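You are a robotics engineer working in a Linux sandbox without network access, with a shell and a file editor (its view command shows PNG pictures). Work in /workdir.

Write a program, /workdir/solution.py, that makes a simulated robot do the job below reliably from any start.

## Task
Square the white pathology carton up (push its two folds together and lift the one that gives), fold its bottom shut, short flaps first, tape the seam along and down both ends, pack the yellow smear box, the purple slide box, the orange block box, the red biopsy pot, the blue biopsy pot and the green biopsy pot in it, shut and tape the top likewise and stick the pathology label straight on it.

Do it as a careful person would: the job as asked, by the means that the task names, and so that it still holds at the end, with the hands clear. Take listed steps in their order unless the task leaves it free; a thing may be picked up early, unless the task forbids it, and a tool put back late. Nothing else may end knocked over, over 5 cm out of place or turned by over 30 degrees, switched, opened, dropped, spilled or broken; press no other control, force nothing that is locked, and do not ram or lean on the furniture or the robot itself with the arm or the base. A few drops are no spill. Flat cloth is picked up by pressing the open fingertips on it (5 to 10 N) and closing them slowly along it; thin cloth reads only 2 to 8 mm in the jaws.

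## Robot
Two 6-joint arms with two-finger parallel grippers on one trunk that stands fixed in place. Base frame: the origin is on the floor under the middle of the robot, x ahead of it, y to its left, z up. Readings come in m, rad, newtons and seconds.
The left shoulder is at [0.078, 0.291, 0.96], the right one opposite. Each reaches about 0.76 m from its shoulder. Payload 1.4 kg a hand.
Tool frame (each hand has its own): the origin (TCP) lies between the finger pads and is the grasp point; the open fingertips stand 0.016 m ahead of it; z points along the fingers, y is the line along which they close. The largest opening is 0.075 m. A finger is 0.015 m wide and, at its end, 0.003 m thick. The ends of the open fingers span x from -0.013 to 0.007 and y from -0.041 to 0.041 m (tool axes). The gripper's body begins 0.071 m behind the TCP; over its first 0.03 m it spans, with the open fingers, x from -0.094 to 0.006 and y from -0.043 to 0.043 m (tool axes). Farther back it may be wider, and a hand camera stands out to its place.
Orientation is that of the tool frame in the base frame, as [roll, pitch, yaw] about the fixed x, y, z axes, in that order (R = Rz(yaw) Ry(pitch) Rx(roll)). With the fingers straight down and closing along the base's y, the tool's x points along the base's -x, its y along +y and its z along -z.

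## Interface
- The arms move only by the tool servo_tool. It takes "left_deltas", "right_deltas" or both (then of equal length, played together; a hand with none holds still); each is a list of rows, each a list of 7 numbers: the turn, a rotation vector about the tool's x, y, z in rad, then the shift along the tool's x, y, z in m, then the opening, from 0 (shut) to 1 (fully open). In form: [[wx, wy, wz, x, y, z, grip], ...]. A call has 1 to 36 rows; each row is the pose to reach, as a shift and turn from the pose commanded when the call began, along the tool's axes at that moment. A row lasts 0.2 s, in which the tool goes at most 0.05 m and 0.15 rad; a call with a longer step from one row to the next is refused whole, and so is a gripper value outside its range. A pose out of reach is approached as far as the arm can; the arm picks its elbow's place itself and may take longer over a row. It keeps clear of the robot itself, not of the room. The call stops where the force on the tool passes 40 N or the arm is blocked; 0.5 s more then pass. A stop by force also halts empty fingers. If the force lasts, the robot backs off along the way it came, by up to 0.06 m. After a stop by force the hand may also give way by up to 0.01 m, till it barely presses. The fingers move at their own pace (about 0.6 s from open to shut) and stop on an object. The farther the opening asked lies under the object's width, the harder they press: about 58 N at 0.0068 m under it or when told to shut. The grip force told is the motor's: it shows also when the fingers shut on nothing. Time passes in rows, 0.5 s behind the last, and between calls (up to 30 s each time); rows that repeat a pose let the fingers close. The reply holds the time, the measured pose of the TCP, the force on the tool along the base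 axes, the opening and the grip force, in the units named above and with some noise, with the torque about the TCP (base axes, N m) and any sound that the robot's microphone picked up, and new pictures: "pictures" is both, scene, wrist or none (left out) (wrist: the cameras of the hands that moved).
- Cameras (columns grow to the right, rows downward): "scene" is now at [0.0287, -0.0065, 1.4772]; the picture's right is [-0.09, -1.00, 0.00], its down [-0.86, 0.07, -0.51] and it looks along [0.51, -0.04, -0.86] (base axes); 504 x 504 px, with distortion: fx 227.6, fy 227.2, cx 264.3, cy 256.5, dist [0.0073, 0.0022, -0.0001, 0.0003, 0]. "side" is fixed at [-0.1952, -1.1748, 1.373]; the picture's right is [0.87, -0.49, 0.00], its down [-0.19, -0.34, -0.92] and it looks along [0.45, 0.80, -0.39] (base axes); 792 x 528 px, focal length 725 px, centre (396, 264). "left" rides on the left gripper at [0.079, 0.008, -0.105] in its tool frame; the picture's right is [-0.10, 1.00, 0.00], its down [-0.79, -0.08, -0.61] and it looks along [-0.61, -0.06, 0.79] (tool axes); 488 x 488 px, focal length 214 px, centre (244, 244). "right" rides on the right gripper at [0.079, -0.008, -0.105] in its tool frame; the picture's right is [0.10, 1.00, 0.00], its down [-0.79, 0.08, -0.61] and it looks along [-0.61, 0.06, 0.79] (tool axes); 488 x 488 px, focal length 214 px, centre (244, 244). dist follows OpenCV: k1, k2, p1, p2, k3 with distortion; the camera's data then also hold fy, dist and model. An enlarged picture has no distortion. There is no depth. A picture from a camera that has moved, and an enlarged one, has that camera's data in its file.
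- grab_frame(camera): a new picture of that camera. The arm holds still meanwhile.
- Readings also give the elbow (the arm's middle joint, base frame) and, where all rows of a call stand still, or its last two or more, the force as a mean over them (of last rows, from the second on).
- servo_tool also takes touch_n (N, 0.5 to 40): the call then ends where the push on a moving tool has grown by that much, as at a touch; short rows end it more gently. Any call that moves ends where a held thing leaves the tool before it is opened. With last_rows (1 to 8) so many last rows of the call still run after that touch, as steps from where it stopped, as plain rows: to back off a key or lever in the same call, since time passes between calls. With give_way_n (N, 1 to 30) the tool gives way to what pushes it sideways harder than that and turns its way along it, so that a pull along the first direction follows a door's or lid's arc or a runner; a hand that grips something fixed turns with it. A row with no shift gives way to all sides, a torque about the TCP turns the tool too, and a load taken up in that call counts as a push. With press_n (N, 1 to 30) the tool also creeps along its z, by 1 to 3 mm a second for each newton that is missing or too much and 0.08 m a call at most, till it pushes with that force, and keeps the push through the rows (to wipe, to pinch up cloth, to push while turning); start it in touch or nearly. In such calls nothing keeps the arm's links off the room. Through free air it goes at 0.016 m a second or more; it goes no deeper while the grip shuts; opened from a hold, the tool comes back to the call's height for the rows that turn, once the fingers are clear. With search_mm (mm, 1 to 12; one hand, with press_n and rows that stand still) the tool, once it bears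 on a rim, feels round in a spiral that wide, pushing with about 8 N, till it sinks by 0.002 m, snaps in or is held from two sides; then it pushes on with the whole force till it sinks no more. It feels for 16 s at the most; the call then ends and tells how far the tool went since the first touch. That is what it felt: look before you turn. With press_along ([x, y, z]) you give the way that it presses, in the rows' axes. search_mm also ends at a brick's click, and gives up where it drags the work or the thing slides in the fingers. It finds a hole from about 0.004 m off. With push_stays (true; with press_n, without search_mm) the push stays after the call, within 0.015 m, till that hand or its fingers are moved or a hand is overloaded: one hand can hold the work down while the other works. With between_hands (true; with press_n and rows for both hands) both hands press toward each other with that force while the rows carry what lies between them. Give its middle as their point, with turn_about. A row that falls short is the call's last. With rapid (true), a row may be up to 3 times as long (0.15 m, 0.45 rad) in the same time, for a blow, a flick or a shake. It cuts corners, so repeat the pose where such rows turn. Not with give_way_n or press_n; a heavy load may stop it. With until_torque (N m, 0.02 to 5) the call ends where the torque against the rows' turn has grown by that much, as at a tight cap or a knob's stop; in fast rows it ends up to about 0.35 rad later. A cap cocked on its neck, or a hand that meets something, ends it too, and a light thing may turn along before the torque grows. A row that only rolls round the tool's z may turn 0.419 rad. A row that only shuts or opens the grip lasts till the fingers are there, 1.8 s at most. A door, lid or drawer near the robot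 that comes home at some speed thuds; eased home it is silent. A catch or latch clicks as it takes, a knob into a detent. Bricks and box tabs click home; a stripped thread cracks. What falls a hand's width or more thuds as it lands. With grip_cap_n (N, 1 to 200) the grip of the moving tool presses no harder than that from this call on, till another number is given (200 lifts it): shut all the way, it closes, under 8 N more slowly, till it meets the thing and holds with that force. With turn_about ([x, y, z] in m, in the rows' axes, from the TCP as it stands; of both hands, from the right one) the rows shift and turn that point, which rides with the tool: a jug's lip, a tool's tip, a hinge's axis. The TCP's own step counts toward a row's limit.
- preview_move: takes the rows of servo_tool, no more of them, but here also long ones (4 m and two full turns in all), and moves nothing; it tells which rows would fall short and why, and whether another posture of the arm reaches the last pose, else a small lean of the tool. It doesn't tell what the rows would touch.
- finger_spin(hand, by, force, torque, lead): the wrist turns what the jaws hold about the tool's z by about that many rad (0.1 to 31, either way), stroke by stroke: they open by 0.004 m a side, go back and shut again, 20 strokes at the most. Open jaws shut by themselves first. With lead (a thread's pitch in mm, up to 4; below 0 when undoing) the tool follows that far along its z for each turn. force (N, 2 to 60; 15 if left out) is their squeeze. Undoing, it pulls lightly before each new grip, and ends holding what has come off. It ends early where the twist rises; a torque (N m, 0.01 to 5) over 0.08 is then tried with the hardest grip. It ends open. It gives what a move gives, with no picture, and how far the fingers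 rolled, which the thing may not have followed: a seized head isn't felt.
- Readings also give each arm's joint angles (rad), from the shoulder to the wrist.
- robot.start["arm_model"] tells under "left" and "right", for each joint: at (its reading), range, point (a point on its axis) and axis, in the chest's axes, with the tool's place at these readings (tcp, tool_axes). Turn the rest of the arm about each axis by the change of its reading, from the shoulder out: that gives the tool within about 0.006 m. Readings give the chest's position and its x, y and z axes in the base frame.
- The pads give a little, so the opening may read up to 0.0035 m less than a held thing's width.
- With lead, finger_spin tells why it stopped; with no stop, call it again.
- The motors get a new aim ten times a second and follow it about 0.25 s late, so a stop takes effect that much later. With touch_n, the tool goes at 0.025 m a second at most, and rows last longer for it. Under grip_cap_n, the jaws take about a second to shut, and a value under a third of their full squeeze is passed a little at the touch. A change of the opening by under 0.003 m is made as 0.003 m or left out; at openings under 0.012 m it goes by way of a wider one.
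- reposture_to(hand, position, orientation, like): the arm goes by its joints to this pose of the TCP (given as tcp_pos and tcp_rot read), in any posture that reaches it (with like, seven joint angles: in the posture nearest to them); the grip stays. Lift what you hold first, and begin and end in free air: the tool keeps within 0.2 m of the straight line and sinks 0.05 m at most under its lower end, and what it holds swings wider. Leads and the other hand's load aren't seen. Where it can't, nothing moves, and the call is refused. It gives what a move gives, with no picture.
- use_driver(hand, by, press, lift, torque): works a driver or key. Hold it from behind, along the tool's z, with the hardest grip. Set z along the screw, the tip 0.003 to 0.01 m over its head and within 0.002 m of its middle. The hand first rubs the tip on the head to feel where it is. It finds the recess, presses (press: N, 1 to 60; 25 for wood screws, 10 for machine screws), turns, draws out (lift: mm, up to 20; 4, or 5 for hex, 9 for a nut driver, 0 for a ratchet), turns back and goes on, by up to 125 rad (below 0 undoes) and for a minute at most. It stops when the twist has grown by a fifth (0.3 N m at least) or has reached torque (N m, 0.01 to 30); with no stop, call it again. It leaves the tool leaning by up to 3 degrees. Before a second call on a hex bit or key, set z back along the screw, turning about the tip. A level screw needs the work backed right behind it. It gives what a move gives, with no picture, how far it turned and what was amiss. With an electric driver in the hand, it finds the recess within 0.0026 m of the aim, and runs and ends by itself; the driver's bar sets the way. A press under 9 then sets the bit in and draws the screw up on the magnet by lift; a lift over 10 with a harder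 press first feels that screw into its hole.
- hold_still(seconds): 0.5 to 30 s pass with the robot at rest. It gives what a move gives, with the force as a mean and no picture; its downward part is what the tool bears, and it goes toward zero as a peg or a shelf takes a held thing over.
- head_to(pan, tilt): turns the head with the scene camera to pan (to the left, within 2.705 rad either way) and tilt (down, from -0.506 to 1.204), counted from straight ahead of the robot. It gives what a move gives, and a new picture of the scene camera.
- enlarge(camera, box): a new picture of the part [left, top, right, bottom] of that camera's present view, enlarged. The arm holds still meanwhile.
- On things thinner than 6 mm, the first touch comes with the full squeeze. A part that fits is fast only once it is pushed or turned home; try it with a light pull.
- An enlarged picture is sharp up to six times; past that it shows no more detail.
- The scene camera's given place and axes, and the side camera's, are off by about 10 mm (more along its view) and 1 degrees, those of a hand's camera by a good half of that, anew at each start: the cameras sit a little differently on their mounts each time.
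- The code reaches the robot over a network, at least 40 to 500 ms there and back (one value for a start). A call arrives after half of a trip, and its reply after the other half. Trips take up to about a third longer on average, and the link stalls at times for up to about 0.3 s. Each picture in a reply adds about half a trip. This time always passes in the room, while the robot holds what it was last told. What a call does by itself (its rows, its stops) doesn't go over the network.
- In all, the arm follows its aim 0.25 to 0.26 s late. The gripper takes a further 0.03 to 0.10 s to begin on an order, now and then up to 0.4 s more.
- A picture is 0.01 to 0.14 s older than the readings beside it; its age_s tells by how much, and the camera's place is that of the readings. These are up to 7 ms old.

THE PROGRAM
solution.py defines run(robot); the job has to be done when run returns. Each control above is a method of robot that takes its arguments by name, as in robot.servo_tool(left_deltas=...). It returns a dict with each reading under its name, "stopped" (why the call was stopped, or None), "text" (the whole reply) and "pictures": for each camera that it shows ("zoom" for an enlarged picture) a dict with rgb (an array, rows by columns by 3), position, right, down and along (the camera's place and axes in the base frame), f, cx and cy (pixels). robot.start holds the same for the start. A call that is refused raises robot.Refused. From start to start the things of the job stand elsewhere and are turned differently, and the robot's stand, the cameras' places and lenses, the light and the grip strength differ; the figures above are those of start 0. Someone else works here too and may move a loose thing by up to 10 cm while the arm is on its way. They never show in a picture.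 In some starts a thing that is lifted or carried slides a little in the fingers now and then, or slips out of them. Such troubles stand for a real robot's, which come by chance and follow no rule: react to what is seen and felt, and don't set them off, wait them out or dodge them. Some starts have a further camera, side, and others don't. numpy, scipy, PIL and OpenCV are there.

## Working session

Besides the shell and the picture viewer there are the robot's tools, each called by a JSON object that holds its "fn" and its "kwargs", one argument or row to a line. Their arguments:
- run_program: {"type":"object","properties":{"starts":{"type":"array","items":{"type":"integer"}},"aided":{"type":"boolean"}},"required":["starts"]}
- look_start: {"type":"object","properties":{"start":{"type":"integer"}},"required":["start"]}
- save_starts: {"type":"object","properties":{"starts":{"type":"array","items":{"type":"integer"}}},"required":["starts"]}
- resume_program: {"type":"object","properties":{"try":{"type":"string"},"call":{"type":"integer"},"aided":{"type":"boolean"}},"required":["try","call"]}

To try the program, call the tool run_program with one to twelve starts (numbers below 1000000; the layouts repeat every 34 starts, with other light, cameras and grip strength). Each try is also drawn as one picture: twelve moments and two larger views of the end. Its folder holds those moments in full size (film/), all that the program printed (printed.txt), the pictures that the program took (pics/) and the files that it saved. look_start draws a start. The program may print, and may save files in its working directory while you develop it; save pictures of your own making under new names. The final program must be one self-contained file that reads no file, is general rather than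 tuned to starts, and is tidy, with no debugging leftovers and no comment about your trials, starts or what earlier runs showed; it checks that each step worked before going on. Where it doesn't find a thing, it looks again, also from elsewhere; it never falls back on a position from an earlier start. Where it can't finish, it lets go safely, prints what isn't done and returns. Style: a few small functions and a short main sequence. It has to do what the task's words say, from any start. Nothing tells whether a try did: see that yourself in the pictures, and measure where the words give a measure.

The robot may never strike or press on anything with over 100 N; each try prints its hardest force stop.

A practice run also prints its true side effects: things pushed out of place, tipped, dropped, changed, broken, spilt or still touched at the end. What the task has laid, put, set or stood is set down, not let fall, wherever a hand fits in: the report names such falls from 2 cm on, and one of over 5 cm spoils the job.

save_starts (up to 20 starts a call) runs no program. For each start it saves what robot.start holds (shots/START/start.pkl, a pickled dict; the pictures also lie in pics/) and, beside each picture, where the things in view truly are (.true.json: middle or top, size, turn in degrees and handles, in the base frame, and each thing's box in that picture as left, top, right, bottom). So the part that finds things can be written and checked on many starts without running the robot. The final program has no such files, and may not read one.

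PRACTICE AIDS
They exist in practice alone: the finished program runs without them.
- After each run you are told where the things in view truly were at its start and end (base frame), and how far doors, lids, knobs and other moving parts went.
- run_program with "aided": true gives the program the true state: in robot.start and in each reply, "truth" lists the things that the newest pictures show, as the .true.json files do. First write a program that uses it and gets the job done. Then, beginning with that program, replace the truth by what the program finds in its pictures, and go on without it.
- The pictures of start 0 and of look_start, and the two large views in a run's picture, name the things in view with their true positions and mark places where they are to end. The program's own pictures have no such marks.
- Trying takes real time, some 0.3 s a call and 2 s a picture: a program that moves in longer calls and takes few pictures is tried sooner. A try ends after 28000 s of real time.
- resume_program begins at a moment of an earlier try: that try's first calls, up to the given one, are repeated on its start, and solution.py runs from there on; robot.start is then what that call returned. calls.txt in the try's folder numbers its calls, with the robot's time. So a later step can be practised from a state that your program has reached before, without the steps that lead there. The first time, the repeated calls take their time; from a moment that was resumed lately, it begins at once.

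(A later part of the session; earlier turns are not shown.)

{"fn": "run_program", "kwargs": {
  "starts": [0,2,5,9,12,19,23,26,28,33],
  "aided": true
}}

```text
start 0: the program ran to its end; ended at 1977 s after 1119 calls; force stops 1, the hardest at 40 N; side effects: none; picture: runs/109_start0/film.png
truly, at the start (base frame, m): yellow smear box middle [0.5, 0.395, 0.755], turned -170.0 degrees; white pathology carton inside top [0.472, 0.003, 0.818], turned -83.0 degrees; purple slide box middle [0.525, 0.227, 0.759], turned -169.0 degrees; orange block box middle [0.513, 0.311, 0.761], turned -175.0 degrees; red biopsy pot middle [0.431, 0.213, 0.765], turned -172.0 degrees; blue biopsy pot middle [0.419, 0.297, 0.765], turned -172.0 degrees; green biopsy pot middle [0.406, 0.381, 0.765], turned -172.0 degrees; pathology label middle [0.476, -0.505, 0.815], turned -110.0 degrees; white pathology carton front bottom flap middle [0.428, -0.002, 0.742], turned to 0.0 degrees (shut 90.0, open 0.0); white pathology carton left bottom flap middle [0.428, 0.033, 0.748], turned to 0.0 degrees (shut 90.0, open 0.0); white pathology carton back bottom flap middle [0.445, -0.151, 0.751], turned to 0.0 degrees (shut 90.0, open 0.0); white pathology carton right bottom flap middle [0.453, -0.185, 0.744], turned to -0.0 degrees (shut 90.0, open 0.0); white pathology carton left wall middle [0.512, 0.043, 0.748], turned to 2.0 degrees (shut 90.0, open 0.0); specimen tray middle [0.473, 0.305, 0.746], turned -172.0 degrees; white pathology carton back wall middle [0.533, -0.141, 0.751], turned to 178.0 degrees (shut 90.0, open 0.0); white pathology carton right wall middle [0.537, -0.176, 0.744], turned to 2.0 degrees (shut 90.0, open 0.0)
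truly, at the end (base frame, m): white pathology carton middle [0.428, -0.007, 0.792], turned 99.0 degrees; yellow smear box middle [0.465, -0.005, 0.758], turned -84.0 degrees; white pathology carton inside top [0.504, 0.005, 0.748], turned 99.0 degrees; purple slide box middle [0.532, 0.016, 0.76], turned -80.0 degrees; orange block box middle [0.463, 0.067, 0.764], turned -85.0 degrees; red biopsy pot middle [0.525, 0.076, 0.768], turned -91.0 degrees; blue biopsy pot middle [0.541, -0.048, 0.768], turned 117.0 degrees; green biopsy pot middle [0.481, -0.064, 0.768], turned 110.0 degrees; pathology label middle [0.474, -0.003, 0.845], turned 9.0 degrees; label feeder middle [0.5, -0.514, 0.777], turned -110.0 degrees; specimen tray middle [0.473, 0.305, 0.746], turned -171.0 degrees
truly, parts that move: white pathology carton front bottom flap turns from 90 (shut) to 0 (open) degrees: 0 at the start, -0.9 to 90.3 on the way, 90 at the end; white pathology carton left bottom flap turns from 90 (shut) to 0 (open) degrees: 0 at the start, 0 to 147.7 on the way, 89.7 at the end; white pathology carton back bottom flap turns from 90 (shut) to 0 (open) degrees: 0 at the start, -25.4 to 90.3 on the way, 90 at the end; white pathology carton right bottom flap turns from 90 (shut) to 0 (open) degrees: -0 at the start, -0 to 147.2 on the way, 89.7 at the end; white pathology carton left wall turns from 90 (shut) to 0 (open) degrees: 2 at the start, 2 to 135 on the way, 88.8 at the end; white pathology carton back wall turns from 90 (shut) to 0 (open) degrees: 178 at the start, 45 to 178 on the way, 91.2 at the end; white pathology carton right wall turns from 90 (shut) to 0 (open) degrees: 2 at the start, 2 to 135 on the way, 88.8 at the end; white pathology carton left top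 flap turns from 90 (shut) to 0 (open) degrees: 0 at the start, -2.2 to 130 on the way, 89.9 at the end
   NOTE 447 tape ['the left forearm leant on something, up to 10 N']
   NOTE 448 tape ['the left forearm leant on something, up to 11 N']
   NOTE 778 shorts2 ['stopped in row 11 (right hand): the force on the tool passed its limit at 40 N (the readings are from after the stop); the commanded pose is now the measured one']
   RETRY 778 shorts2 fold_sho:1411 plough:1388 approach:1164 stopped in row 11 (right hand): the force on the tool passed

start 2: the program ran to its end; ended at 1799 s after 1189 calls; force stops 1, the hardest at 40 N; side effects: none; picture: runs/109_start2/film.png
truly, at the start (base frame, m): white pathology carton middle [0.47, 0.022, 0.742], turned -79.0 degrees; yellow smear box middle [0.437, 0.246, 0.755], turned 28.0 degrees; white pathology carton inside top [0.426, 0.013, 0.818], turned -79.0 degrees; purple slide box middle [0.362, 0.398, 0.759], turned 29.0 degrees; orange block box middle [0.399, 0.322, 0.761], turned 22.0 degrees; red biopsy pot middle [0.447, 0.44, 0.765], turned 26.0 degrees; blue biopsy pot middle [0.484, 0.364, 0.765], turned 26.0 degrees; green biopsy pot middle [0.522, 0.288, 0.765], turned 26.0 degrees; pathology label middle [0.455, -0.513, 0.815], turned -99.0 degrees; white pathology carton left bottom flap middle [0.379, 0.04, 0.748], turned to 0.0 degrees (shut 90.0, open 0.0); white pathology carton front bottom flap middle [0.383, 0.004, 0.742], turned to 0.0 degrees (shut 90.0, open 0.0); specimen tray middle [0.435, 0.34, 0.746], turned 26.0 degrees; white pathology carton back bottom flap middle [0.412, -0.143, 0.751], turned to 0.0 degrees (shut 90.0, open 0.0); white pathology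 carton left wall middle [0.463, 0.056, 0.748], turned to 2.0 degrees (shut 90.0, open 0.0); white pathology carton right bottom flap middle [0.423, -0.176, 0.744], turned to -0.0 degrees (shut 90.0, open 0.0); white pathology carton back wall middle [0.499, -0.125, 0.751], turned to 178.0 degrees (shut 90.0, open 0.0)
truly, at the end (base frame, m): white pathology carton middle [0.433, 0.006, 0.792], turned 101.0 degrees; yellow smear box middle [0.474, 0.018, 0.756], turned 101.0 degrees; white pathology carton inside top [0.509, 0.02, 0.748], turned 101.0 degrees; purple slide box middle [0.539, 0.031, 0.76], turned 101.0 degrees; orange block box middle [0.463, 0.089, 0.764], turned 100.0 degrees; red biopsy pot middle [0.524, 0.096, 0.768], turned 131.0 degrees; blue biopsy pot middle [0.553, -0.037, 0.768], turned -37.0 degrees; green biopsy pot middle [0.49, -0.053, 0.768], turned -48.0 degrees; pathology label middle [0.48, 0.008, 0.846], turned 11.0 degrees; label feeder middle [0.48, -0.517, 0.777], turned -99.0 degrees; specimen tray middle [0.435, 0.34, 0.746], turned 26.0 degrees; red tape gun middle [0.48, -0.335, 0.769], turned 13.0 degrees
truly, parts that move: white pathology carton left bottom flap turns from 90 (shut) to 0 (open) degrees: 0 at the start, 0 to 148.8 on the way, 89.7 at the end; white pathology carton front bottom flap turns from 90 (shut) to 0 (open) degrees: 0 at the start, -0.9 to 90.3 on the way, 90 at the end; white pathology carton back bottom flap turns from 90 (shut) to 0 (open) degrees: 0 at the start, -17.7 to 90.3 on the way, 90 at the end; white pathology carton left wall turns from 90 (shut) to 0 (open) degrees: 2 at the start, 2 to 103.4 on the way, 89.8 at the end; white pathology carton right bottom flap turns from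 90 (shut) to 0 (open) degrees: -0 at the start, -0 to 142.8 on the way, 89.7 at the end; white pathology carton back wall turns from 90 (shut) to 0 (open) degrees: 178 at the start, 45 to 178 on the way, 90.2 at the end; white pathology carton left top flap turns from 90 (shut) to 0 (open) degrees: 0 at the start, -1.7 to 130 on the way, 89.9 at the end; white pathology carton front top flap turns from 90 (shut) to 0 (open) degrees: 0 at the start, -12.8 to 90.3 on the way, 90.3 at the end
   NOTE 409 longs ['stopped in row 6 (left hand): the held thing left the tool; the commanded pose is now the measured one']
   RETRY 436 longs fold_lon:1513 the long flaps do not stay down
   NOTE 440 longs ['left hand out of reach, approached as far as the arm can: row 2 (row 2: joint 4 at its end (1 is at the shoulder); short by 0.019 m and 0.035 rad)']
   NOTE 535 tape ['the left forearm leant on something, up to 10 N']
   NOTE 879 shorts2 ['stopped in row 11 (right hand): the force on the tool passed its limit at 40 N (the readings are from after the stop); the commanded pose is now the measured one']
   RETRY 879 shorts2 fold_sho:1411 plough:1388 approach:1164 stopped in row 11 (right hand): the force on the tool passed

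start 5: the program crashed; ended at 1095 s after 660 calls; force stops 0; side effects: lab slides is still touched; picture: runs/109_start5/film.png
truly, at the start (base frame, m): white pathology carton middle [0.45, 0.143, 0.742], turned -74.0 degrees; yellow smear box middle [0.521, 0.558, 0.755], turned 149.0 degrees; white pathology carton inside top [0.407, 0.131, 0.818], turned -74.0 degrees; purple slide box middle [0.428, 0.415, 0.759], turned 150.0 degrees; orange block box middle [0.475, 0.486, 0.761], turned 143.0 degrees; red biopsy pot middle [0.349, 0.467, 0.765], turned 147.0 degrees; blue biopsy pot middle [0.395, 0.538, 0.765], turned 147.0 degrees; green biopsy pot middle [0.441, 0.609, 0.765], turned 147.0 degrees; pathology label middle [0.454, -0.371, 0.815], turned -86.0 degrees; white pathology carton back bottom flap middle [0.405, -0.025, 0.751], turned to 0.0 degrees (shut 90.0, open 0.0); white pathology carton right bottom flap middle [0.418, -0.058, 0.744], turned to -0.0 degrees (shut 90.0, open 0.0); white pathology carton front bottom flap middle [0.364, 0.119, 0.742], turned to 0.0 degrees (shut 90.0, open 0.0); white pathology carton left bottom flap middle [0.358, 0.154, 0.748], turned to 0.0 degrees (shut 90.0, open 0.0); white pathology carton back wall middle [0.49, -0.001, 0.751], turned to 178.0 degrees (shut 90.0, open 0.0); white pathology carton left wall middle [0.44, 0.177, 0.748], turned to 2.0 degrees (shut 90.0, open 0.0); specimen tray middle [0.441, 0.508, 0.746], turned 147.0 degrees
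truly, at the end (base frame, m): white pathology carton middle [0.496, 0.023, 0.792], turned -72.0 degrees; yellow smear box middle [0.456, 0.009, 0.758], turned 108.0 degrees; white pathology carton inside top [0.422, 0.0, 0.748], turned -72.0 degrees; purple slide box middle [0.445, 0.448, 0.759], turned 147.0 degrees; orange block box middle [0.48, 0.489, 0.761], turned 145.0 degrees; red biopsy pot middle [0.349, 0.467, 0.765], turned 147.0 degrees; blue biopsy pot middle [0.396, 0.538, 0.765], turned 147.0 degrees; green biopsy pot middle [0.442, 0.61, 0.765], turned 147.0 degrees; pathology label middle [0.454, -0.371, 0.815], turned -86.0 degrees; specimen tray middle [0.442, 0.508, 0.746], turned 147.0 degrees; red tape gun middle [0.324, -0.395, 0.769], turned -103.0 degrees; white pathology carton left wall middle [0.389, 0.105, 0.792], turned to 89.3 degrees (shut 90.0, open 0.0); white pathology carton left top flap middle [0.389, 0.105, 0.877], turned to 0.0 degrees (shut 90.0, open 0.0); white pathology carton left bottom flap middle [0.401, 0.069, 0.746], turned to 89.9 degrees (shut 90.0, open 0.0); label feeder middle [0.48, -0.37, 0.777], turned -86.0 degrees; white pathology carton front bottom flap middle [0.459, 0.011, 0.742], turned to 90.2 degrees (shut 90.0, open 0.0)
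truly, parts that move: white pathology carton back bottom flap turns from 90 (shut) to 0 (open) degrees: 0 at the start, -25.4 to 90.3 on the way, 90.2 at the end; white pathology carton right bottom flap turns from 90 (shut) to 0 (open) degrees: -0 at the start, -0 to 141 on the way, 89.9 at the end; white pathology carton front bottom flap turns from 90 (shut) to 0 (open) degrees: 0 at the start, -1.5 to 90.3 on the way, 90.2 at the end; white pathology carton left bottom flap turns from 90 (shut) to 0 (open) degrees: 0 at the start, 0 to 148.4 on the way, 89.9 at the end; white pathology carton back wall turns from 90 (shut) to 0 (open) degrees: 178 at the start, 45 to 178 on the way, 90.7 at the end; white pathology carton left wall turns from 90 (shut) to 0 (open) degrees: 2 at the start, 2 to 135 on the way, 89.3 at the end; white pathology carton left top flap turns from 90 (shut) to 0 (open) degrees: 0 at the start, 0 to 0 on the way, 0 at the end; white pathology carton front top flap turns from 90 (shut) to 0 (open) degrees: 0 at the start, -12.7 to 6.7 on the way, 0.3 at the end
   NOTE 505 tape ['the left forearm leant on something, up to 7 N']
   NOTE 506 tape ['the left forearm leant on something, up to 17 N']
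   NOTE 507 tape ['the left forearm leant on something, up to 4 N']
   RETRY 631 purple pack:1892 take_ite:1851 the purple slide box is not in the hand
Traceback (most recent call last):
  File "solution.py", line 3, in run
    def run(robot): staged(robot)
                    ~~~~~~^^^^^^^
  File "/workdir/h.py", line 201, in staged
    try: f(bot, scene)
         ~^^^^^^^^^^^^
  File "/workdir/main.py", line 2036, in <lambda>
    STEPS = [(name, lambda bot, scene, step=step: persist(bot, scene, *step)) for name, step in zip(NAMES, sum(JOB.values(), []))]
                                                  ~~~~~~~^^^^^^^^^^^^^^^^^^^
  File "/workdir/main.py", line 2013, in persist
    return step(bot, scene, *details)
  File "/workdir/main.py", line 1892, in pack
    take_item(bot, scene, name)
    ~~~~~~~~~^^^^^^^^^^^^^^^^^^
  File "/workdir/main.py", line 1847, in take_item
    del bot.things[name]
        ~~~~~~~~~~^^^^^^
KeyError: 'purple slide box'

start 9: the program crashed; ended at 1118 s after 729 calls; force stops 1, the hardest at 40 N; side effects: lab slides is still touched; picture: runs/109_start9/film.png
truly, at the start (base frame, m): white pathology carton middle [0.477, 0.031, 0.742], turned -83.0 degrees; yellow smear box middle [0.528, 0.404, 0.755], turned 158.0 degrees; white pathology carton inside top [0.433, 0.026, 0.818], turned -83.0 degrees; purple slide box middle [0.458, 0.249, 0.759], turned 159.0 degrees; orange block box middle [0.493, 0.327, 0.761], turned 152.0 degrees; red biopsy pot middle [0.372, 0.288, 0.765], turned 156.0 degrees; blue biopsy pot middle [0.407, 0.366, 0.765], turned 156.0 degrees; green biopsy pot middle [0.442, 0.443, 0.765], turned 156.0 degrees; pathology label middle [0.49, -0.513, 0.815], turned -106.0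 degrees; white pathology carton left bottom flap middle [0.389, 0.056, 0.748], turned to 0.0 degrees (shut 90.0, open 0.0); white pathology carton front bottom flap middle [0.389, 0.021, 0.742], turned to 0.0 degrees (shut 90.0, open 0.0); white pathology carton back bottom flap middle [0.407, -0.128, 0.751], turned to 0.0 degrees (shut 90.0, open 0.0); white pathology carton left wall middle [0.473, 0.066, 0.748], turned to 2.0 degrees (shut 90.0, open 0.0); white pathology carton right bottom flap middle [0.415, -0.162, 0.744], turned to -0.0 degrees (shut 90.0, open 0.0); white pathology carton back wall middle [0.495, -0.118, 0.751], turned to 178.0 degrees (shut 90.0, open 0.0); white pathology carton right wall middle [0.499, -0.153, 0.744], turned to 2.0 degrees (shut 90.0, open 0.0)
truly, at the end (base frame, m): white pathology carton middle [0.495, 0.025, 0.792], turned -71.0 degrees; yellow smear box middle [0.459, 0.016, 0.757], turned 109.0 degrees; white pathology carton inside top [0.423, 0.0, 0.748], turned -71.0 degrees; purple slide box middle [0.462, 0.263, 0.759], turned 159.0 degrees; orange block box middle [0.493, 0.339, 0.761], turned 154.0 degrees; red biopsy pot middle [0.373, 0.295, 0.765], turned 159.0 degrees; blue biopsy pot middle [0.405, 0.374, 0.765], turned 158.0 degrees; green biopsy pot middle [0.436, 0.453, 0.765], turned 158.0 degrees; pathology label middle [0.49, -0.513, 0.815], turned -106.0 degrees; specimen tray middle [0.456, 0.354, 0.746], turned 159.0 degrees; white pathology carton left wall middle [0.387, 0.104, 0.792], turned to 88.2 degrees (shut 90.0, open 0.0); white pathology carton left bottom flap middle [0.4, 0.068, 0.746], turned to 89.9 degrees (shut 90.0, open 0.0); white pathology carton left top flap middle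 [0.387, 0.103, 0.877], turned to 1.1 degrees (shut 90.0, open 0.0); white pathology carton front bottom flap middle [0.459, 0.013, 0.742], turned to 90.2 degrees (shut 90.0, open 0.0); white pathology carton front top flap middle [0.495, 0.025, 0.881], turned to 0.5 degrees (shut 90.0, open 0.0); white pathology carton back bottom flap middle [0.387, -0.017, 0.742], turned to 90.2 degrees (shut 90.0, open 0.0)
truly, parts that move: white pathology carton left bottom flap turns from 90 (shut) to 0 (open) degrees: 0 at the start, 0 to 147.9 on the way, 89.9 at the end; white pathology carton front bottom flap turns from 90 (shut) to 0 (open) degrees: 0 at the start, -0.8 to 90.3 on the way, 90.2 at the end; white pathology carton back bottom flap turns from 90 (shut) to 0 (open) degrees: 0 at the start, -24.9 to 90.3 on the way, 90.2 at the end; white pathology carton left wall turns from 90 (shut) to 0 (open) degrees: 2 at the start, 2 to 94.7 on the way, 88.2 at the end; white pathology carton right bottom flap turns from 90 (shut) to 0 (open) degrees: -0 at the start, -0 to 142.1 on the way, 89.9 at the end; white pathology carton back wall turns from 90 (shut) to 0 (open) degrees: 178 at the start, 45 to 178 on the way, 91.8 at the end; white pathology carton right wall turns from 90 (shut) to 0 (open) degrees: 2 at the start, 2 to 135 on the way, 88.2 at the end; white pathology carton left top flap turns from 90 (shut) to 0 (open) degrees: 0 at the start, 0 to 3.8 on the way, 1.1 at the end
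   NOTE 185 square ['stopped in row 3 (left hand): the force on the tool passed its limit at 40 N (the readings are from after the stop); the commanded pose is now the measured one']
   RETRY 185 square square_u:1291 lift_fol:1275 <genexpr:1275 gives:1270 stopped in row 3 (left hand): the force on the tool passed i
   RETRY 250 square square_u:1291 lift_fol:1280 the carton does not open
   NOTE 703 purple ['stopped in row 3 (left hand): the held thing left the tool; the commanded pose is now the measured one']
   RETRY 703 purple pack:1892 take_ite:1849 stopped in row 3 (left hand): the held thing left the tool; 
Traceback (most recent call last):
  File "solution.py", line 3, in run
    def run(robot): staged(robot)
                    ~~~~~~^^^^^^^
  File "/workdir/h.py", line 201, in staged
    try: f(bot, scene)
         ~^^^^^^^^^^^^
  File "/workdir/main.py", line 2036, in <lambda>
    STEPS = [(name, lambda bot, scene, step=step: persist(bot, scene, *step)) for name, step in zip(NAMES, sum(JOB.values(), []))]
                                                  ~~~~~~~^^^^^^^^^^^^^^^^^^^
  File "/workdir/main.py", line 2013, in persist
    return step(bot, scene, *details)
  File "/workdir/main.py", line 1892, in pack
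    take_item(bot, scene, name)
    ~~~~~~~~~^^^^^^^^^^^^^^^^^^
  File "/workdir/main.py", line 1847, in take_item
    del bot.things[name]
        ~~~~~~~~~~^^^^^^
KeyError: 'purple slide box'

start 12: the program ran to its end; ended at 1918 s after 1047 calls; force stops 0; side effects: none; picture: runs/109_start12/film.png
truly, at the start (base frame, m): white pathology carton middle [0.445, 0.148, 0.742], turned -88.0 degrees; yellow smear box middle [0.31, 0.479, 0.755], turned -85.0 degrees; white pathology carton inside top [0.401, 0.147, 0.818], turned -88.0 degrees; purple slide box middle [0.479, 0.49, 0.759], turned -84.0 degrees; orange block box middle [0.395, 0.485, 0.761], turned -91.0 degrees; red biopsy pot middle [0.485, 0.395, 0.765], turned -87.0 degrees; blue biopsy pot middle [0.4, 0.39, 0.765], turned -87.0 degrees; green biopsy pot middle [0.316, 0.385, 0.765], turned -87.0 degrees; pathology label middle [0.4, -0.431, 0.815], turned -73.0 degrees; white pathology carton back bottom flap middle [0.361, -0.004, 0.751], turned to 0.0 degrees (shut 90.0, open 0.0); white pathology carton front bottom flap middle [0.357, 0.146, 0.742], turned to 0.0 degrees (shut 90.0, open 0.0); white pathology carton back wall middle [0.45, -0.002, 0.751], turned to 178.0 degrees (shut 90.0, open 0.0); white pathology carton left bottom flap middle [0.36, 0.181, 0.748], turned to 0.0 degrees (shut 90.0, open 0.0); white pathology carton left wall middle [0.445, 0.183, 0.748], turned to 2.0 degrees (shut 90.0, open 0.0); specimen tray middle [0.397, 0.445, 0.746], turned -87.0 degrees; white pathology carton back top flap middle [0.538, 0.001, 0.751], turned to 0.0 degrees (shut 90.0, open 0.0)
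truly, at the end (base frame, m): white pathology carton middle [0.429, -0.001, 0.792], turned 100.0 degrees; yellow smear box middle [0.468, 0.006, 0.758], turned -78.0 degrees; white pathology carton inside top [0.505, 0.012, 0.748], turned 100.0 degrees; purple slide box middle [0.537, 0.021, 0.762], turned 100.0 degrees; orange block box middle [0.46, 0.08, 0.764], turned -77.0 degrees; red biopsy pot middle [0.525, 0.09, 0.768], turned 42.0 degrees; blue biopsy pot middle [0.548, -0.04, 0.768], turned -153.0 degrees; green biopsy pot middle [0.485, -0.057, 0.768], turned 157.0 degrees; pathology label middle [0.471, 0.006, 0.846], turned 11.0 degrees; label feeder middle [0.425, -0.423, 0.777], turned -73.0 degrees; specimen tray middle [0.397, 0.445, 0.746], turned -87.0 degrees
truly, parts that move: white pathology carton back bottom flap turns from 90 (shut) to 0 (open) degrees: 0 at the start, -25.8 to 90.3 on the way, 90 at the end; white pathology carton front bottom flap turns from 90 (shut) to 0 (open) degrees: 0 at the start, -0.7 to 90.3 on the way, 90 at the end; white pathology carton back wall turns from 90 (shut) to 0 (open) degrees: 178 at the start, 45 to 178 on the way, 90.9 at the end; white pathology carton left bottom flap turns from 90 (shut) to 0 (open) degrees: 0 at the start, 0 to 146.3 on the way, 89.7 at the end; white pathology carton left wall turns from 90 (shut) to 0 (open) degrees: 2 at the start, 2 to 135 on the way, 89.1 at the end; white pathology carton back top flap turns from 90 (shut) to 0 (open) degrees: 0 at the start, -0.5 to 90.3 on the way, 90.2 at the end; white pathology carton left top flap turns from 90 (shut) to 0 (open) degrees: 0 at the start, -1.9 to 130 on the way, 89.9 at the end; white pathology carton front top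 flap turns from 90 (shut) to 0 (open) degrees: 0 at the start, -11.1 to 90.3 on the way, 90.2 at the end
   NOTE 452 tape ['the left forearm leant on something, up to 10 N']
   NOTE 453 tape ['the left forearm leant on something, up to 9 N']

start 19: the program ran to its end; ended at 1904 s after 1298 calls; force stops 0; side effects: none; picture: runs/109_start19/film.png
truly, at the start (base frame, m): white pathology carton middle [0.349, 0.121, 0.742], turned -107.0 degrees; yellow smear box middle [0.321, 0.368, 0.755], turned -2.0 degrees; white pathology carton inside top [0.306, 0.135, 0.818], turned -107.0 degrees; purple slide box middle [0.334, 0.538, 0.759], turned -1.0 degrees; orange block box middle [0.328, 0.453, 0.761], turned -8.0 degrees; red biopsy pot middle [0.429, 0.53, 0.765], turned -4.0 degrees; blue biopsy pot middle [0.422, 0.446, 0.765], turned -4.0 degrees; green biopsy pot middle [0.416, 0.361, 0.765], turned -4.0 degrees; pathology label middle [0.309, -0.401, 0.815], turned -117.0 degrees; white pathology carton back bottom flap middle [0.219, 0.005, 0.751], turned to 0.0 degrees (shut 90.0, open 0.0); white pathology carton back wall middle [0.304, -0.022, 0.751], turned to 178.0 degrees (shut 90.0, open 0.0); white pathology carton front bottom flap middle [0.264, 0.148, 0.742], turned to 0.0 degrees (shut 90.0, open 0.0); white pathology carton back top flap middle [0.389, -0.048, 0.751], turned to 0.0 degrees (shut 90.0, open 0.0); white pathology carton left bottom flap middle [0.278, 0.18, 0.748], turned to 0.0 degrees (shut 90.0, open 0.0); white pathology carton left wall middle [0.359, 0.155, 0.748], turned to 2.0 degrees (shut 90.0, open 0.0); white pathology carton front top flap middle [0.433, 0.095, 0.742], turned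 to 0.0 degrees (shut 90.0, open 0.0)
truly, at the end (base frame, m): white pathology carton middle [0.428, 0.018, 0.792], turned 99.0 degrees; yellow smear box middle [0.466, 0.029, 0.756], turned 101.0 degrees; white pathology carton inside top [0.504, 0.03, 0.748], turned 99.0 degrees; purple slide box middle [0.537, 0.037, 0.762], turned 102.0 degrees; orange block box middle [0.468, 0.103, 0.764], turned 94.0 degrees; red biopsy pot middle [0.52, 0.113, 0.768], turned 105.0 degrees; blue biopsy pot middle [0.546, -0.026, 0.767], turned -64.0 degrees; green biopsy pot middle [0.483, -0.029, 0.768], turned -84.0 degrees; pathology label middle [0.474, 0.031, 0.845], turned 10.0 degrees; label feeder middle [0.33, -0.413, 0.777], turned -116.0 degrees; specimen tray middle [0.368, 0.45, 0.746], turned -4.0 degrees; pink patient top middle [0.607, -0.453, 0.784], its own corners (two of the hem, then the upper outer ends) [[0.616, -0.547, 0.744], [0.588, -0.443, 0.742], [0.736, -0.534, 0.752], [0.548, -0.522, 0.741]], the middle of its top edge [0.64, -0.343, 0.744], 12% lying open; red tape gun middle [0.396, -0.218, 0.769], turned 3.0 degrees
truly, parts that move: white pathology carton back bottom flap turns from 90 (shut) to 0 (open) degrees: 0 at the start, -9.5 to 90.3 on the way, 90 at the end; white pathology carton back wall turns from 90 (shut) to 0 (open) degrees: 178 at the start, 45 to 178 on the way, 91.2 at the end; white pathology carton front bottom flap turns from 90 (shut) to 0 (open) degrees: 0 at the start, -0.9 to 90.3 on the way, 90 at the end; white pathology carton back top flap turns from 90 (shut) to 0 (open) degrees: 0 at the start, 0 to 90.3 on the way, 90.2 at the end; white pathology carton left bottom flap turns from 90 (shut) to 0 (open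) degrees: 0 at the start, 0 to 149.8 on the way, 89.7 at the end; white pathology carton left wall turns from 90 (shut) to 0 (open) degrees: 2 at the start, 2 to 135 on the way, 88.8 at the end; white pathology carton front top flap turns from 90 (shut) to 0 (open) degrees: 0 at the start, -7.1 to 90.3 on the way, 90.2 at the end; white pathology carton left top flap turns from 90 (shut) to 0 (open) degrees: 0 at the start, -4.9 to 130 on the way, 89.9 at the end
   NOTE 155 square ["right hand out of reach, approached as far as the arm can: row 7 (row 7: the arm would meet the robot's body; short by 0.004 m and 0.017 rad)"]

start 23: the program ran to its end; ended at 670 s after 406 calls; force stops 0; side effects: none; picture: runs/109_start23/film.png
truly, at the start (base frame, m): white pathology carton middle [0.52, -0.032, 0.742], turned -91.0 degrees; yellow smear box middle [0.471, 0.225, 0.755], turned -12.0 degrees; white pathology carton inside top [0.476, -0.031, 0.818], turned -91.0 degrees; purple slide box middle [0.511, 0.39, 0.759], turned -11.0 degrees; orange block box middle [0.491, 0.308, 0.761], turned -18.0 degrees; red biopsy pot middle [0.604, 0.368, 0.765], turned -14.0 degrees; blue biopsy pot middle [0.584, 0.285, 0.765], turned -14.0 degrees; green biopsy pot middle [0.564, 0.203, 0.765], turned -14.0 degrees; pathology label middle [0.492, -0.554, 0.815], turned -81.0 degrees; white pathology carton front bottom flap middle [0.432, -0.03, 0.742], turned to 0.0 degrees (shut 90.0, open 0.0); white pathology carton left bottom flap middle [0.436, 0.005, 0.748], turned to 0.0 degrees (shut 90.0, open 0.0); white pathology carton back bottom flap middle [0.429, -0.18, 0.751], turned to 0.0 degrees (shut 90.0, open 0.0); white pathology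 carton left wall middle [0.521, 0.003, 0.748], turned to 2.0 degrees (shut 90.0, open 0.0); white pathology carton back wall middle [0.517, -0.182, 0.751], turned to 178.0 degrees (shut 90.0, open 0.0); specimen tray middle [0.53, 0.298, 0.746], turned -14.0 degrees; white pathology carton left top flap middle [0.606, 0.001, 0.748], turned to 0.0 degrees (shut 90.0, open 0.0)
truly, at the end (base frame, m): white pathology carton middle [0.481, -0.059, 0.026], turned -85.0 degrees; yellow smear box middle [0.471, 0.225, 0.755], turned -12.0 degrees; white pathology carton inside top [0.421, -0.064, 0.092], turned -85.0 degrees; purple slide box middle [0.511, 0.39, 0.759], turned -11.0 degrees; orange block box middle [0.491, 0.308, 0.761], turned -18.0 degrees; red biopsy pot middle [0.604, 0.368, 0.765], turned -14.0 degrees; blue biopsy pot middle [0.584, 0.285, 0.765], turned -14.0 degrees; green biopsy pot middle [0.564, 0.203, 0.765], turned -14.0 degrees; pathology label middle [0.492, -0.554, 0.815], turned -81.0 degrees; label feeder middle [0.518, -0.55, 0.777], turned -81.0 degrees
truly, parts that move: white pathology carton front bottom flap turns from 90 (shut) to 0 (open) degrees: 0 at the start, 0 to 0.1 on the way, 0.1 at the end; white pathology carton left bottom flap turns from 90 (shut) to 0 (open) degrees: 0 at the start, 0 to 0 on the way, 0 at the end; white pathology carton back bottom flap turns from 90 (shut) to 0 (open) degrees: 0 at the start, -27.3 to 0 on the way, -9.5 at the end; white pathology carton left wall turns from 90 (shut) to 0 (open) degrees: 2 at the start, 2 to 135 on the way, 85.4 at the end; white pathology carton back wall turns from 90 (shut) to 0 (open) degrees: 178 at the start, 45 to 178 on the way, 94.6 at the end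; white pathology carton left top flap turns from 90 (shut) to 0 (open) degrees: 0 at the start, 0 to 0 on the way, 0 at the end; white pathology carton front top flap turns from 90 (shut) to 0 (open) degrees: 0 at the start, 0 to 1.1 on the way, 1.1 at the end; white pathology carton right bottom flap turns from 90 (shut) to 0 (open) degrees: -0 at the start, -0 to -0 on the way, 0 at the end
   RETRY 237 stand overturn:1320 carry:1362 the right hand cannot reach [0.561 0.007 0.98 ]
   SOUND 246 stand thud
   RETRY 276 stand stand_up:1367 overturn:1328 the carton has not turned over
   RETRY 300 stand stand_up:1366 find_box:986 locate:940 the carton is not seen
   RETRY 324 stand stand_up:1366 find_box:986 locate:940 the carton is not seen
   RETRY 348 stand stand_up:1366 find_box:986 locate:940 the carton is not seen
   RETRY 372 stand stand_up:1366 find_box:986 locate:940 the carton is not seen
   RETRY 396 stand stand_up:1366 find_box:986 locate:940 the carton is not seen
FAIL stand persist:2013 stand_up:1366 find_box:986 locate:940 the carton is not seen call 406

start 26: the program ran to its end; ended at 1824 s after 1112 calls; force stops 0; side effects: none; picture: runs/109_start26/film.png
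truly, at the start (base frame, m): white pathology carton middle [0.395, 0.144, 0.742], turned -123.0 degrees; yellow smear box middle [0.297, 0.521, 0.755], turned -102.0 degrees; white pathology carton inside top [0.358, 0.168, 0.818], turned -123.0 degrees; purple slide box middle [0.462, 0.481, 0.759], turned -101.0 degrees; orange block box middle [0.379, 0.501, 0.761], turned -108.0 degrees; red biopsy pot middle [0.439, 0.389, 0.765], turned -104.0 degrees; blue biopsy pot middle [0.357, 0.409, 0.765], turned -104.0 degrees; green biopsy pot middle [0.274, 0.429, 0.765], turned -104.0 degrees; pathology label middle [0.395, -0.444, 0.815], turned -64.0 degrees; white pathology carton back bottom flap middle [0.239, 0.067, 0.751], turned to 0.0 degrees (shut 90.0, open 0.0); white pathology carton back wall middle [0.313, 0.018, 0.751], turned to 178.0 degrees (shut 90.0, open 0.0); white pathology carton right bottom flap middle [0.223, 0.035, 0.744], turned to -0.0 degrees (shut 90.0, open 0.0); white pathology carton right wall middle [0.294, -0.011, 0.744], turned to 2.0 degrees (shut 90.0, open 0.0); specimen tray middle [0.37, 0.462, 0.746], turned -104.0 degrees; white pathology carton back top flap middle [0.387, -0.03, 0.751], turned to 0.0 degrees (shut 90.0, open 0.0); white pathology carton right top flap middle [0.365, -0.058, 0.744], turned to -0.0 degrees (shut 90.0, open 0.0)
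truly, at the end (base frame, m): white pathology carton middle [0.43, 0.023, 0.792], turned 98.0 degrees; yellow smear box middle [0.47, 0.025, 0.756], turned -82.0 degrees; white pathology carton inside top [0.506, 0.034, 0.748], turned 98.0 degrees; purple slide box middle [0.538, 0.046, 0.761], turned -82.0 degrees; orange block box middle [0.466, 0.104, 0.764], turned -77.0 degrees; red biopsy pot middle [0.533, 0.108, 0.768], turned -24.0 degrees; blue biopsy pot middle [0.547, -0.023, 0.768], turned -173.0 degrees; green biopsy pot middle [0.483, -0.039, 0.768], turned 97.0 degrees; pathology label middle [0.471, 0.028, 0.845], turned 8.0 degrees; specimen tray middle [0.37, 0.462, 0.746], turned -104.0 degrees; label feeder middle [0.419, -0.433, 0.777], turned -64.0 degrees; pink patient top middle [0.607, -0.453, 0.784], its own corners (two of the hem, then the upper outer ends) [[0.616, -0.547, 0.744], [0.588, -0.443, 0.742], [0.736, -0.534, 0.752], [0.548, -0.522, 0.741]], the middle of its top edge [0.64, -0.343, 0.744], 12% lying open
truly, parts that move: white pathology carton back bottom flap turns from 90 (shut) to 0 (open) degrees: 0 at the start, -10.6 to 90.3 on the way, 90 at the end; white pathology carton back wall turns from 90 (shut) to 0 (open) degrees: 178 at the start, 45 to 178 on the way, 90.8 at the end; white pathology carton right bottom flap turns from 90 (shut) to 0 (open) degrees: -0 at the start, -0 to 136.9 on the way, 89.7 at the end; white pathology carton right wall turns from 90 (shut) to 0 (open) degrees: 2 at the start, 2 to 135 on the way, 89.2 at the end; white pathology carton back top flap turns from 90 (shut) to 0 (open) degrees: 0 at the start, -1.1 to 90.3 on the way, 90.2 at the end; white pathology carton right top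 flap turns from 90 (shut) to 0 (open) degrees: -0 at the start, -1.5 to 130 on the way, 89.9 at the end; white pathology carton front bottom flap turns from 90 (shut) to 0 (open) degrees: 0 at the start, -1.4 to 90.3 on the way, 90 at the end; white pathology carton left bottom flap turns from 90 (shut) to 0 (open) degrees: 0 at the start, 0 to 147.5 on the way, 89.7 at the end
   NOTE 340 longs ['stopped in row 9 (left hand): the held thing left the tool; the commanded pose is now the measured one']
   RETRY 367 longs fold_lon:1513 the long flaps do not stay down
   NOTE 371 longs ['left hand out of reach, approached as far as the arm can: row 2 (row 2: joint 4 at its end (1 is at the shoulder); short by 0.004 m and 0.0 rad)']

start 28: the program ran to its end; ended at 2205 s after 1460 calls; force stops 1, the hardest at 66 N; side effects: none; picture: runs/109_start28/film.png
truly, at the start (base frame, m): white pathology carton middle [0.457, 0.053, 0.742], turned -84.0 degrees; yellow smear box middle [0.582, 0.41, 0.755], turned 136.0 degrees; white pathology carton inside top [0.413, 0.049, 0.818], turned -84.0 degrees; purple slide box middle [0.459, 0.292, 0.759], turned 137.0 degrees; orange block box middle [0.521, 0.351, 0.761], turned 130.0 degrees; red biopsy pot middle [0.394, 0.361, 0.765], turned 134.0 degrees; blue biopsy pot middle [0.455, 0.42, 0.765], turned 134.0 degrees; green biopsy pot middle [0.516, 0.478, 0.765], turned 134.0 degrees; pathology label middle [0.466, -0.449, 0.815], turned -107.0 degrees; white pathology carton back bottom flap middle [0.384, -0.105, 0.751], turned to 0.0 degrees (shut 90.0, open 0.0); white pathology carton front bottom flap middle [0.369, 0.044, 0.742], turned to 0.0 degrees (shut 90.0, open 0.0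); white pathology carton left bottom flap middle [0.369, 0.079, 0.748], turned to 0.0 degrees (shut 90.0, open 0.0); white pathology carton right bottom flap middle [0.392, -0.14, 0.744], turned to -0.0 degrees (shut 90.0, open 0.0); white pathology carton back wall middle [0.472, -0.096, 0.751], turned to 178.0 degrees (shut 90.0, open 0.0); white pathology carton left wall middle [0.454, 0.088, 0.748], turned to 2.0 degrees (shut 90.0, open 0.0); white pathology carton right wall middle [0.476, -0.131, 0.744], turned to 2.0 degrees (shut 90.0, open 0.0)
truly, at the end (base frame, m): white pathology carton middle [0.434, 0.001, 0.792], turned 99.0 degrees; yellow smear box middle [0.489, 0.01, 0.758], turned -81.0 degrees; white pathology carton inside top [0.509, 0.013, 0.748], turned 99.0 degrees; purple slide box middle [0.56, 0.03, 0.761], turned -83.0 degrees; orange block box middle [0.479, 0.084, 0.764], turned -77.0 degrees; red biopsy pot middle [0.551, 0.095, 0.768], turned -120.0 degrees; blue biopsy pot middle [0.572, -0.036, 0.768], turned 65.0 degrees; green biopsy pot middle [0.531, -0.042, 0.768], turned 66.0 degrees; pathology label middle [0.477, 0.007, 0.845], turned 10.0 degrees; label feeder middle [0.491, -0.456, 0.777], turned -107.0 degrees; specimen tray middle [0.493, 0.38, 0.746], turned 134.0 degrees
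truly, parts that move: white pathology carton back bottom flap turns from 90 (shut) to 0 (open) degrees: 0 at the start, -14.4 to 90.3 on the way, 90 at the end; white pathology carton front bottom flap turns from 90 (shut) to 0 (open) degrees: 0 at the start, -1.2 to 90.3 on the way, 90 at the end; white pathology carton left bottom flap turns from 90 (shut) to 0 (open) degrees: 0 at the start, 0 to 148.7 on the way, 89.7 at the end; white pathology carton right bottom flap turns from 90 (shut) to 0 (open) degrees: -0 at the start, -0 to 139.1 on the way, 89.7 at the end; white pathology carton back wall turns from 90 (shut) to 0 (open) degrees: 178 at the start, 45 to 178 on the way, 91.2 at the end; white pathology carton left wall turns from 90 (shut) to 0 (open) degrees: 2 at the start, 2 to 135 on the way, 88.8 at the end; white pathology carton right wall turns from 90 (shut) to 0 (open) degrees: 2 at the start, 2 to 135 on the way, 88.8 at the end; white pathology carton left top flap turns from 90 (shut) to 0 (open) degrees: 0 at the start, -1.5 to 130 on the way, 89.9 at the end
   RETRY 93 calL calibrat:1995 calibrat:893 the left arm cannot be calibrated
   RETRY 149 calL calibrat:1995 calibrat:893 the left arm cannot be calibrated
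   NOTE 502 longs ['stopped in row 20 (left hand): the held thing left the tool; the commanded pose is now the measured one']
   RETRY 528 longs fold_lon:1513 the long flaps do not stay down
   NOTE 532 longs ['left hand out of reach, approached as far as the arm can: row 2 (row 2: joint 4 at its end (1 is at the shoulder); short by 0.005 m and 0.0 rad)']
   NOTE 644 tape ['the left forearm leant on something, up to 8 N']
   NOTE 645 tape ['the left forearm leant on something, up to 13 N']
   NOTE 738 yellow ['stopped in row 3 (left hand): the held thing left the tool; the commanded pose is now the measured one']
   RETRY 738 yellow pack:1892 take_ite:1849 stopped in row 3 (left hand): the held thing left the tool; 
   NOTE 765 yellow ['stopped in row 2 (left hand): the force on the tool passed its limit at 66 N (the readings are from after the stop); the commanded pose is now the measured one']
   RETRY 765 yellow pack:1892 take_ite:1842 settle:390 stopped in row 2 (left hand): the force on the tool passed i
   NOTE 798 yellow ['stopped in row 8 (left hand): the held thing left the tool; the commanded pose is now the measured one']
   RETRY 798 yellow pack:1893 put_item:1864 approach:1164 stopped in row 8 (left hand): the held thing left the tool; 
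   RETRY 1183 longs2 fold_lon:1513 the long flaps do not stay down

start 33: the program crashed; ended at 962 s after 630 calls; force stops 0; side effects: lab slides is still touched; picture: runs/109_start33/film.png
truly, at the start (base frame, m): white pathology carton middle [0.54, 0.073, 0.742], turned -123.0 degrees; yellow smear box middle [0.452, 0.49, 0.755], turned -91.0 degrees; white pathology carton inside top [0.503, 0.097, 0.818], turned -123.0 degrees; purple slide box middle [0.622, 0.482, 0.759], turned -90.0 degrees; orange block box middle [0.537, 0.486, 0.761], turned -97.0 degrees; red biopsy pot middle [0.617, 0.387, 0.765], turned -93.0 degrees; blue biopsy pot middle [0.533, 0.391, 0.765], turned -93.0 degrees; green biopsy pot middle [0.448, 0.395, 0.765], turned -93.0 degrees; pathology label middle [0.469, -0.428, 0.815], turned -120.0 degrees; white pathology carton back bottom flap middle [0.383, -0.004, 0.751], turned to 0.0 degrees (shut 90.0, open 0.0); white pathology carton right bottom flap middle [0.367, -0.035, 0.744], turned to -0.0 degrees (shut 90.0, open 0.0); white pathology carton back wall middle [0.458, -0.053, 0.751], turned to 178.0 degrees (shut 90.0, open 0.0); white pathology carton front bottom flap middle [0.466, 0.121, 0.742], turned to 0.0 degrees (shut 90.0, open 0.0); white pathology carton left bottom flap middle [0.488, 0.149, 0.748], turned to 0.0 degrees (shut 90.0, open 0.0); white pathology carton back top flap middle [0.532, -0.101, 0.751], turned to 0.0 degrees (shut 90.0, open 0.0); white pathology carton left wall middle [0.559, 0.102, 0.748], turned to 2.0 degrees (shut 90.0, open 0.0)
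truly, at the end (base frame, m): white pathology carton middle [0.511, 0.03, 0.792], turned -86.0 degrees; yellow smear box middle [0.471, 0.022, 0.757], turned 94.0 degrees; white pathology carton inside top [0.435, 0.024, 0.748], turned -86.0 degrees; purple slide box middle [0.635, 0.483, 0.761], turned -88.0 degrees; orange block box middle [0.537, 0.486, 0.761], turned -97.0 degrees; red biopsy pot middle [0.618, 0.387, 0.765], turned -93.0 degrees; blue biopsy pot middle [0.533, 0.391, 0.765], turned -93.0 degrees; green biopsy pot middle [0.448, 0.395, 0.765], turned -93.0 degrees; pathology label middle [0.469, -0.428, 0.815], turned -120.0 degrees; specimen tray middle [0.535, 0.446, 0.746], turned -93.0 degrees; pink insert plate middle [0.6, 0.47, 0.481], turned -90.0 degrees; sponge middle [0.79, 0.77, 0.82]; label feeder middle [0.492, -0.441, 0.777], turned -120.0 degrees; white pathology carton left wall middle [0.426, 0.134, 0.792], turned to 88.6 degrees (shut 90.0, open 0.0); white pathology carton left top flap middle [0.426, 0.134, 0.877], turned to -0.0 degrees (shut 90.0, open 0.0); white pathology carton left bottom flap middle [0.43, 0.096, 0.746], turned to 89.9 degrees (shut 90.0, open 0.0)
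truly, parts that move: white pathology carton back bottom flap turns from 90 (shut) to 0 (open) degrees: 0 at the start, -23 to 90.3 on the way, 90.2 at the end; white pathology carton right bottom flap turns from 90 (shut) to 0 (open) degrees: -0 at the start, -0.3 to 143.6 on the way, 89.9 at the end; white pathology carton back wall turns from 90 (shut) to 0 (open) degrees: 178 at the start, 45 to 178 on the way, 91.4 at the end; white pathology carton front bottom flap turns from 90 (shut) to 0 (open) degrees: 0 at the start, -0.1 to 90.3 on the way, 90.2 at the end; white pathology carton left bottom flap turns from 90 (shut) to 0 (open) degrees: 0 at the start, 0 to 149.2 on the way, 89.9 at the end; white pathology carton back top flap turns from 90 (shut) to 0 (open) degrees: 0 at the start, 0 to 0.9 on the way, 0.9 at the end; white pathology carton left wall turns from 90 (shut) to 0 (open) degrees: 2 at the start, 2 to 102.7 on the way, 88.6 at the end; white pathology carton left top flap turns from 90 (shut) to 0 (open) degrees: 0 at the start, 0 to 0 on the way, -0 at the end
   NOTE 317 gunturn ['stopped in row 4 (right hand): the held thing left the tool; the commanded pose is now the measured one']
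   RETRY 317 gunturn turn_gun:1686 take_gun:1651 stopped in row 4 (right hand): the held thing left the tool;
   NOTE 473 tape ['the left forearm leant on something, up to 5 N']
   RETRY 614 purple pack:1892 take_ite:1851 the purple slide box is not in the hand
   NOTE 615 purple ['stopped in row 3 (left hand): the held thing left the tool; the commanded pose is now the measured one']
Traceback (most recent call last):
  File "solution.py", line 3, in run
    def run(robot): staged(robot)
                    ~~~~~~^^^^^^^
  File "/workdir/h.py", line 201, in staged
    try: f(bot, scene)
         ~^^^^^^^^^^^^
  File "/workdir/main.py", line 2036, in <lambda>
    STEPS = [(name, lambda bot, scene, step=step: persist(bot, scene, *step)) for name, step in zip(NAMES, sum(JOB.values(), []))]
                                                  ~~~~~~~^^^^^^^^^^^^^^^^^^^
  File "/workdir/main.py", line 2013, in persist
    return step(bot, scene, *details)
  File "/workdir/main.py", line 1892, in pack
    take_item(bot, scene, name)
    ~~~~~~~~~^^^^^^^^^^^^^^^^^^
  File "/workdir/main.py", line 1847, in take_item
    del bot.things[name]
        ~~~~~~~~~~^^^^^^
KeyError: 'purple slide box'
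```

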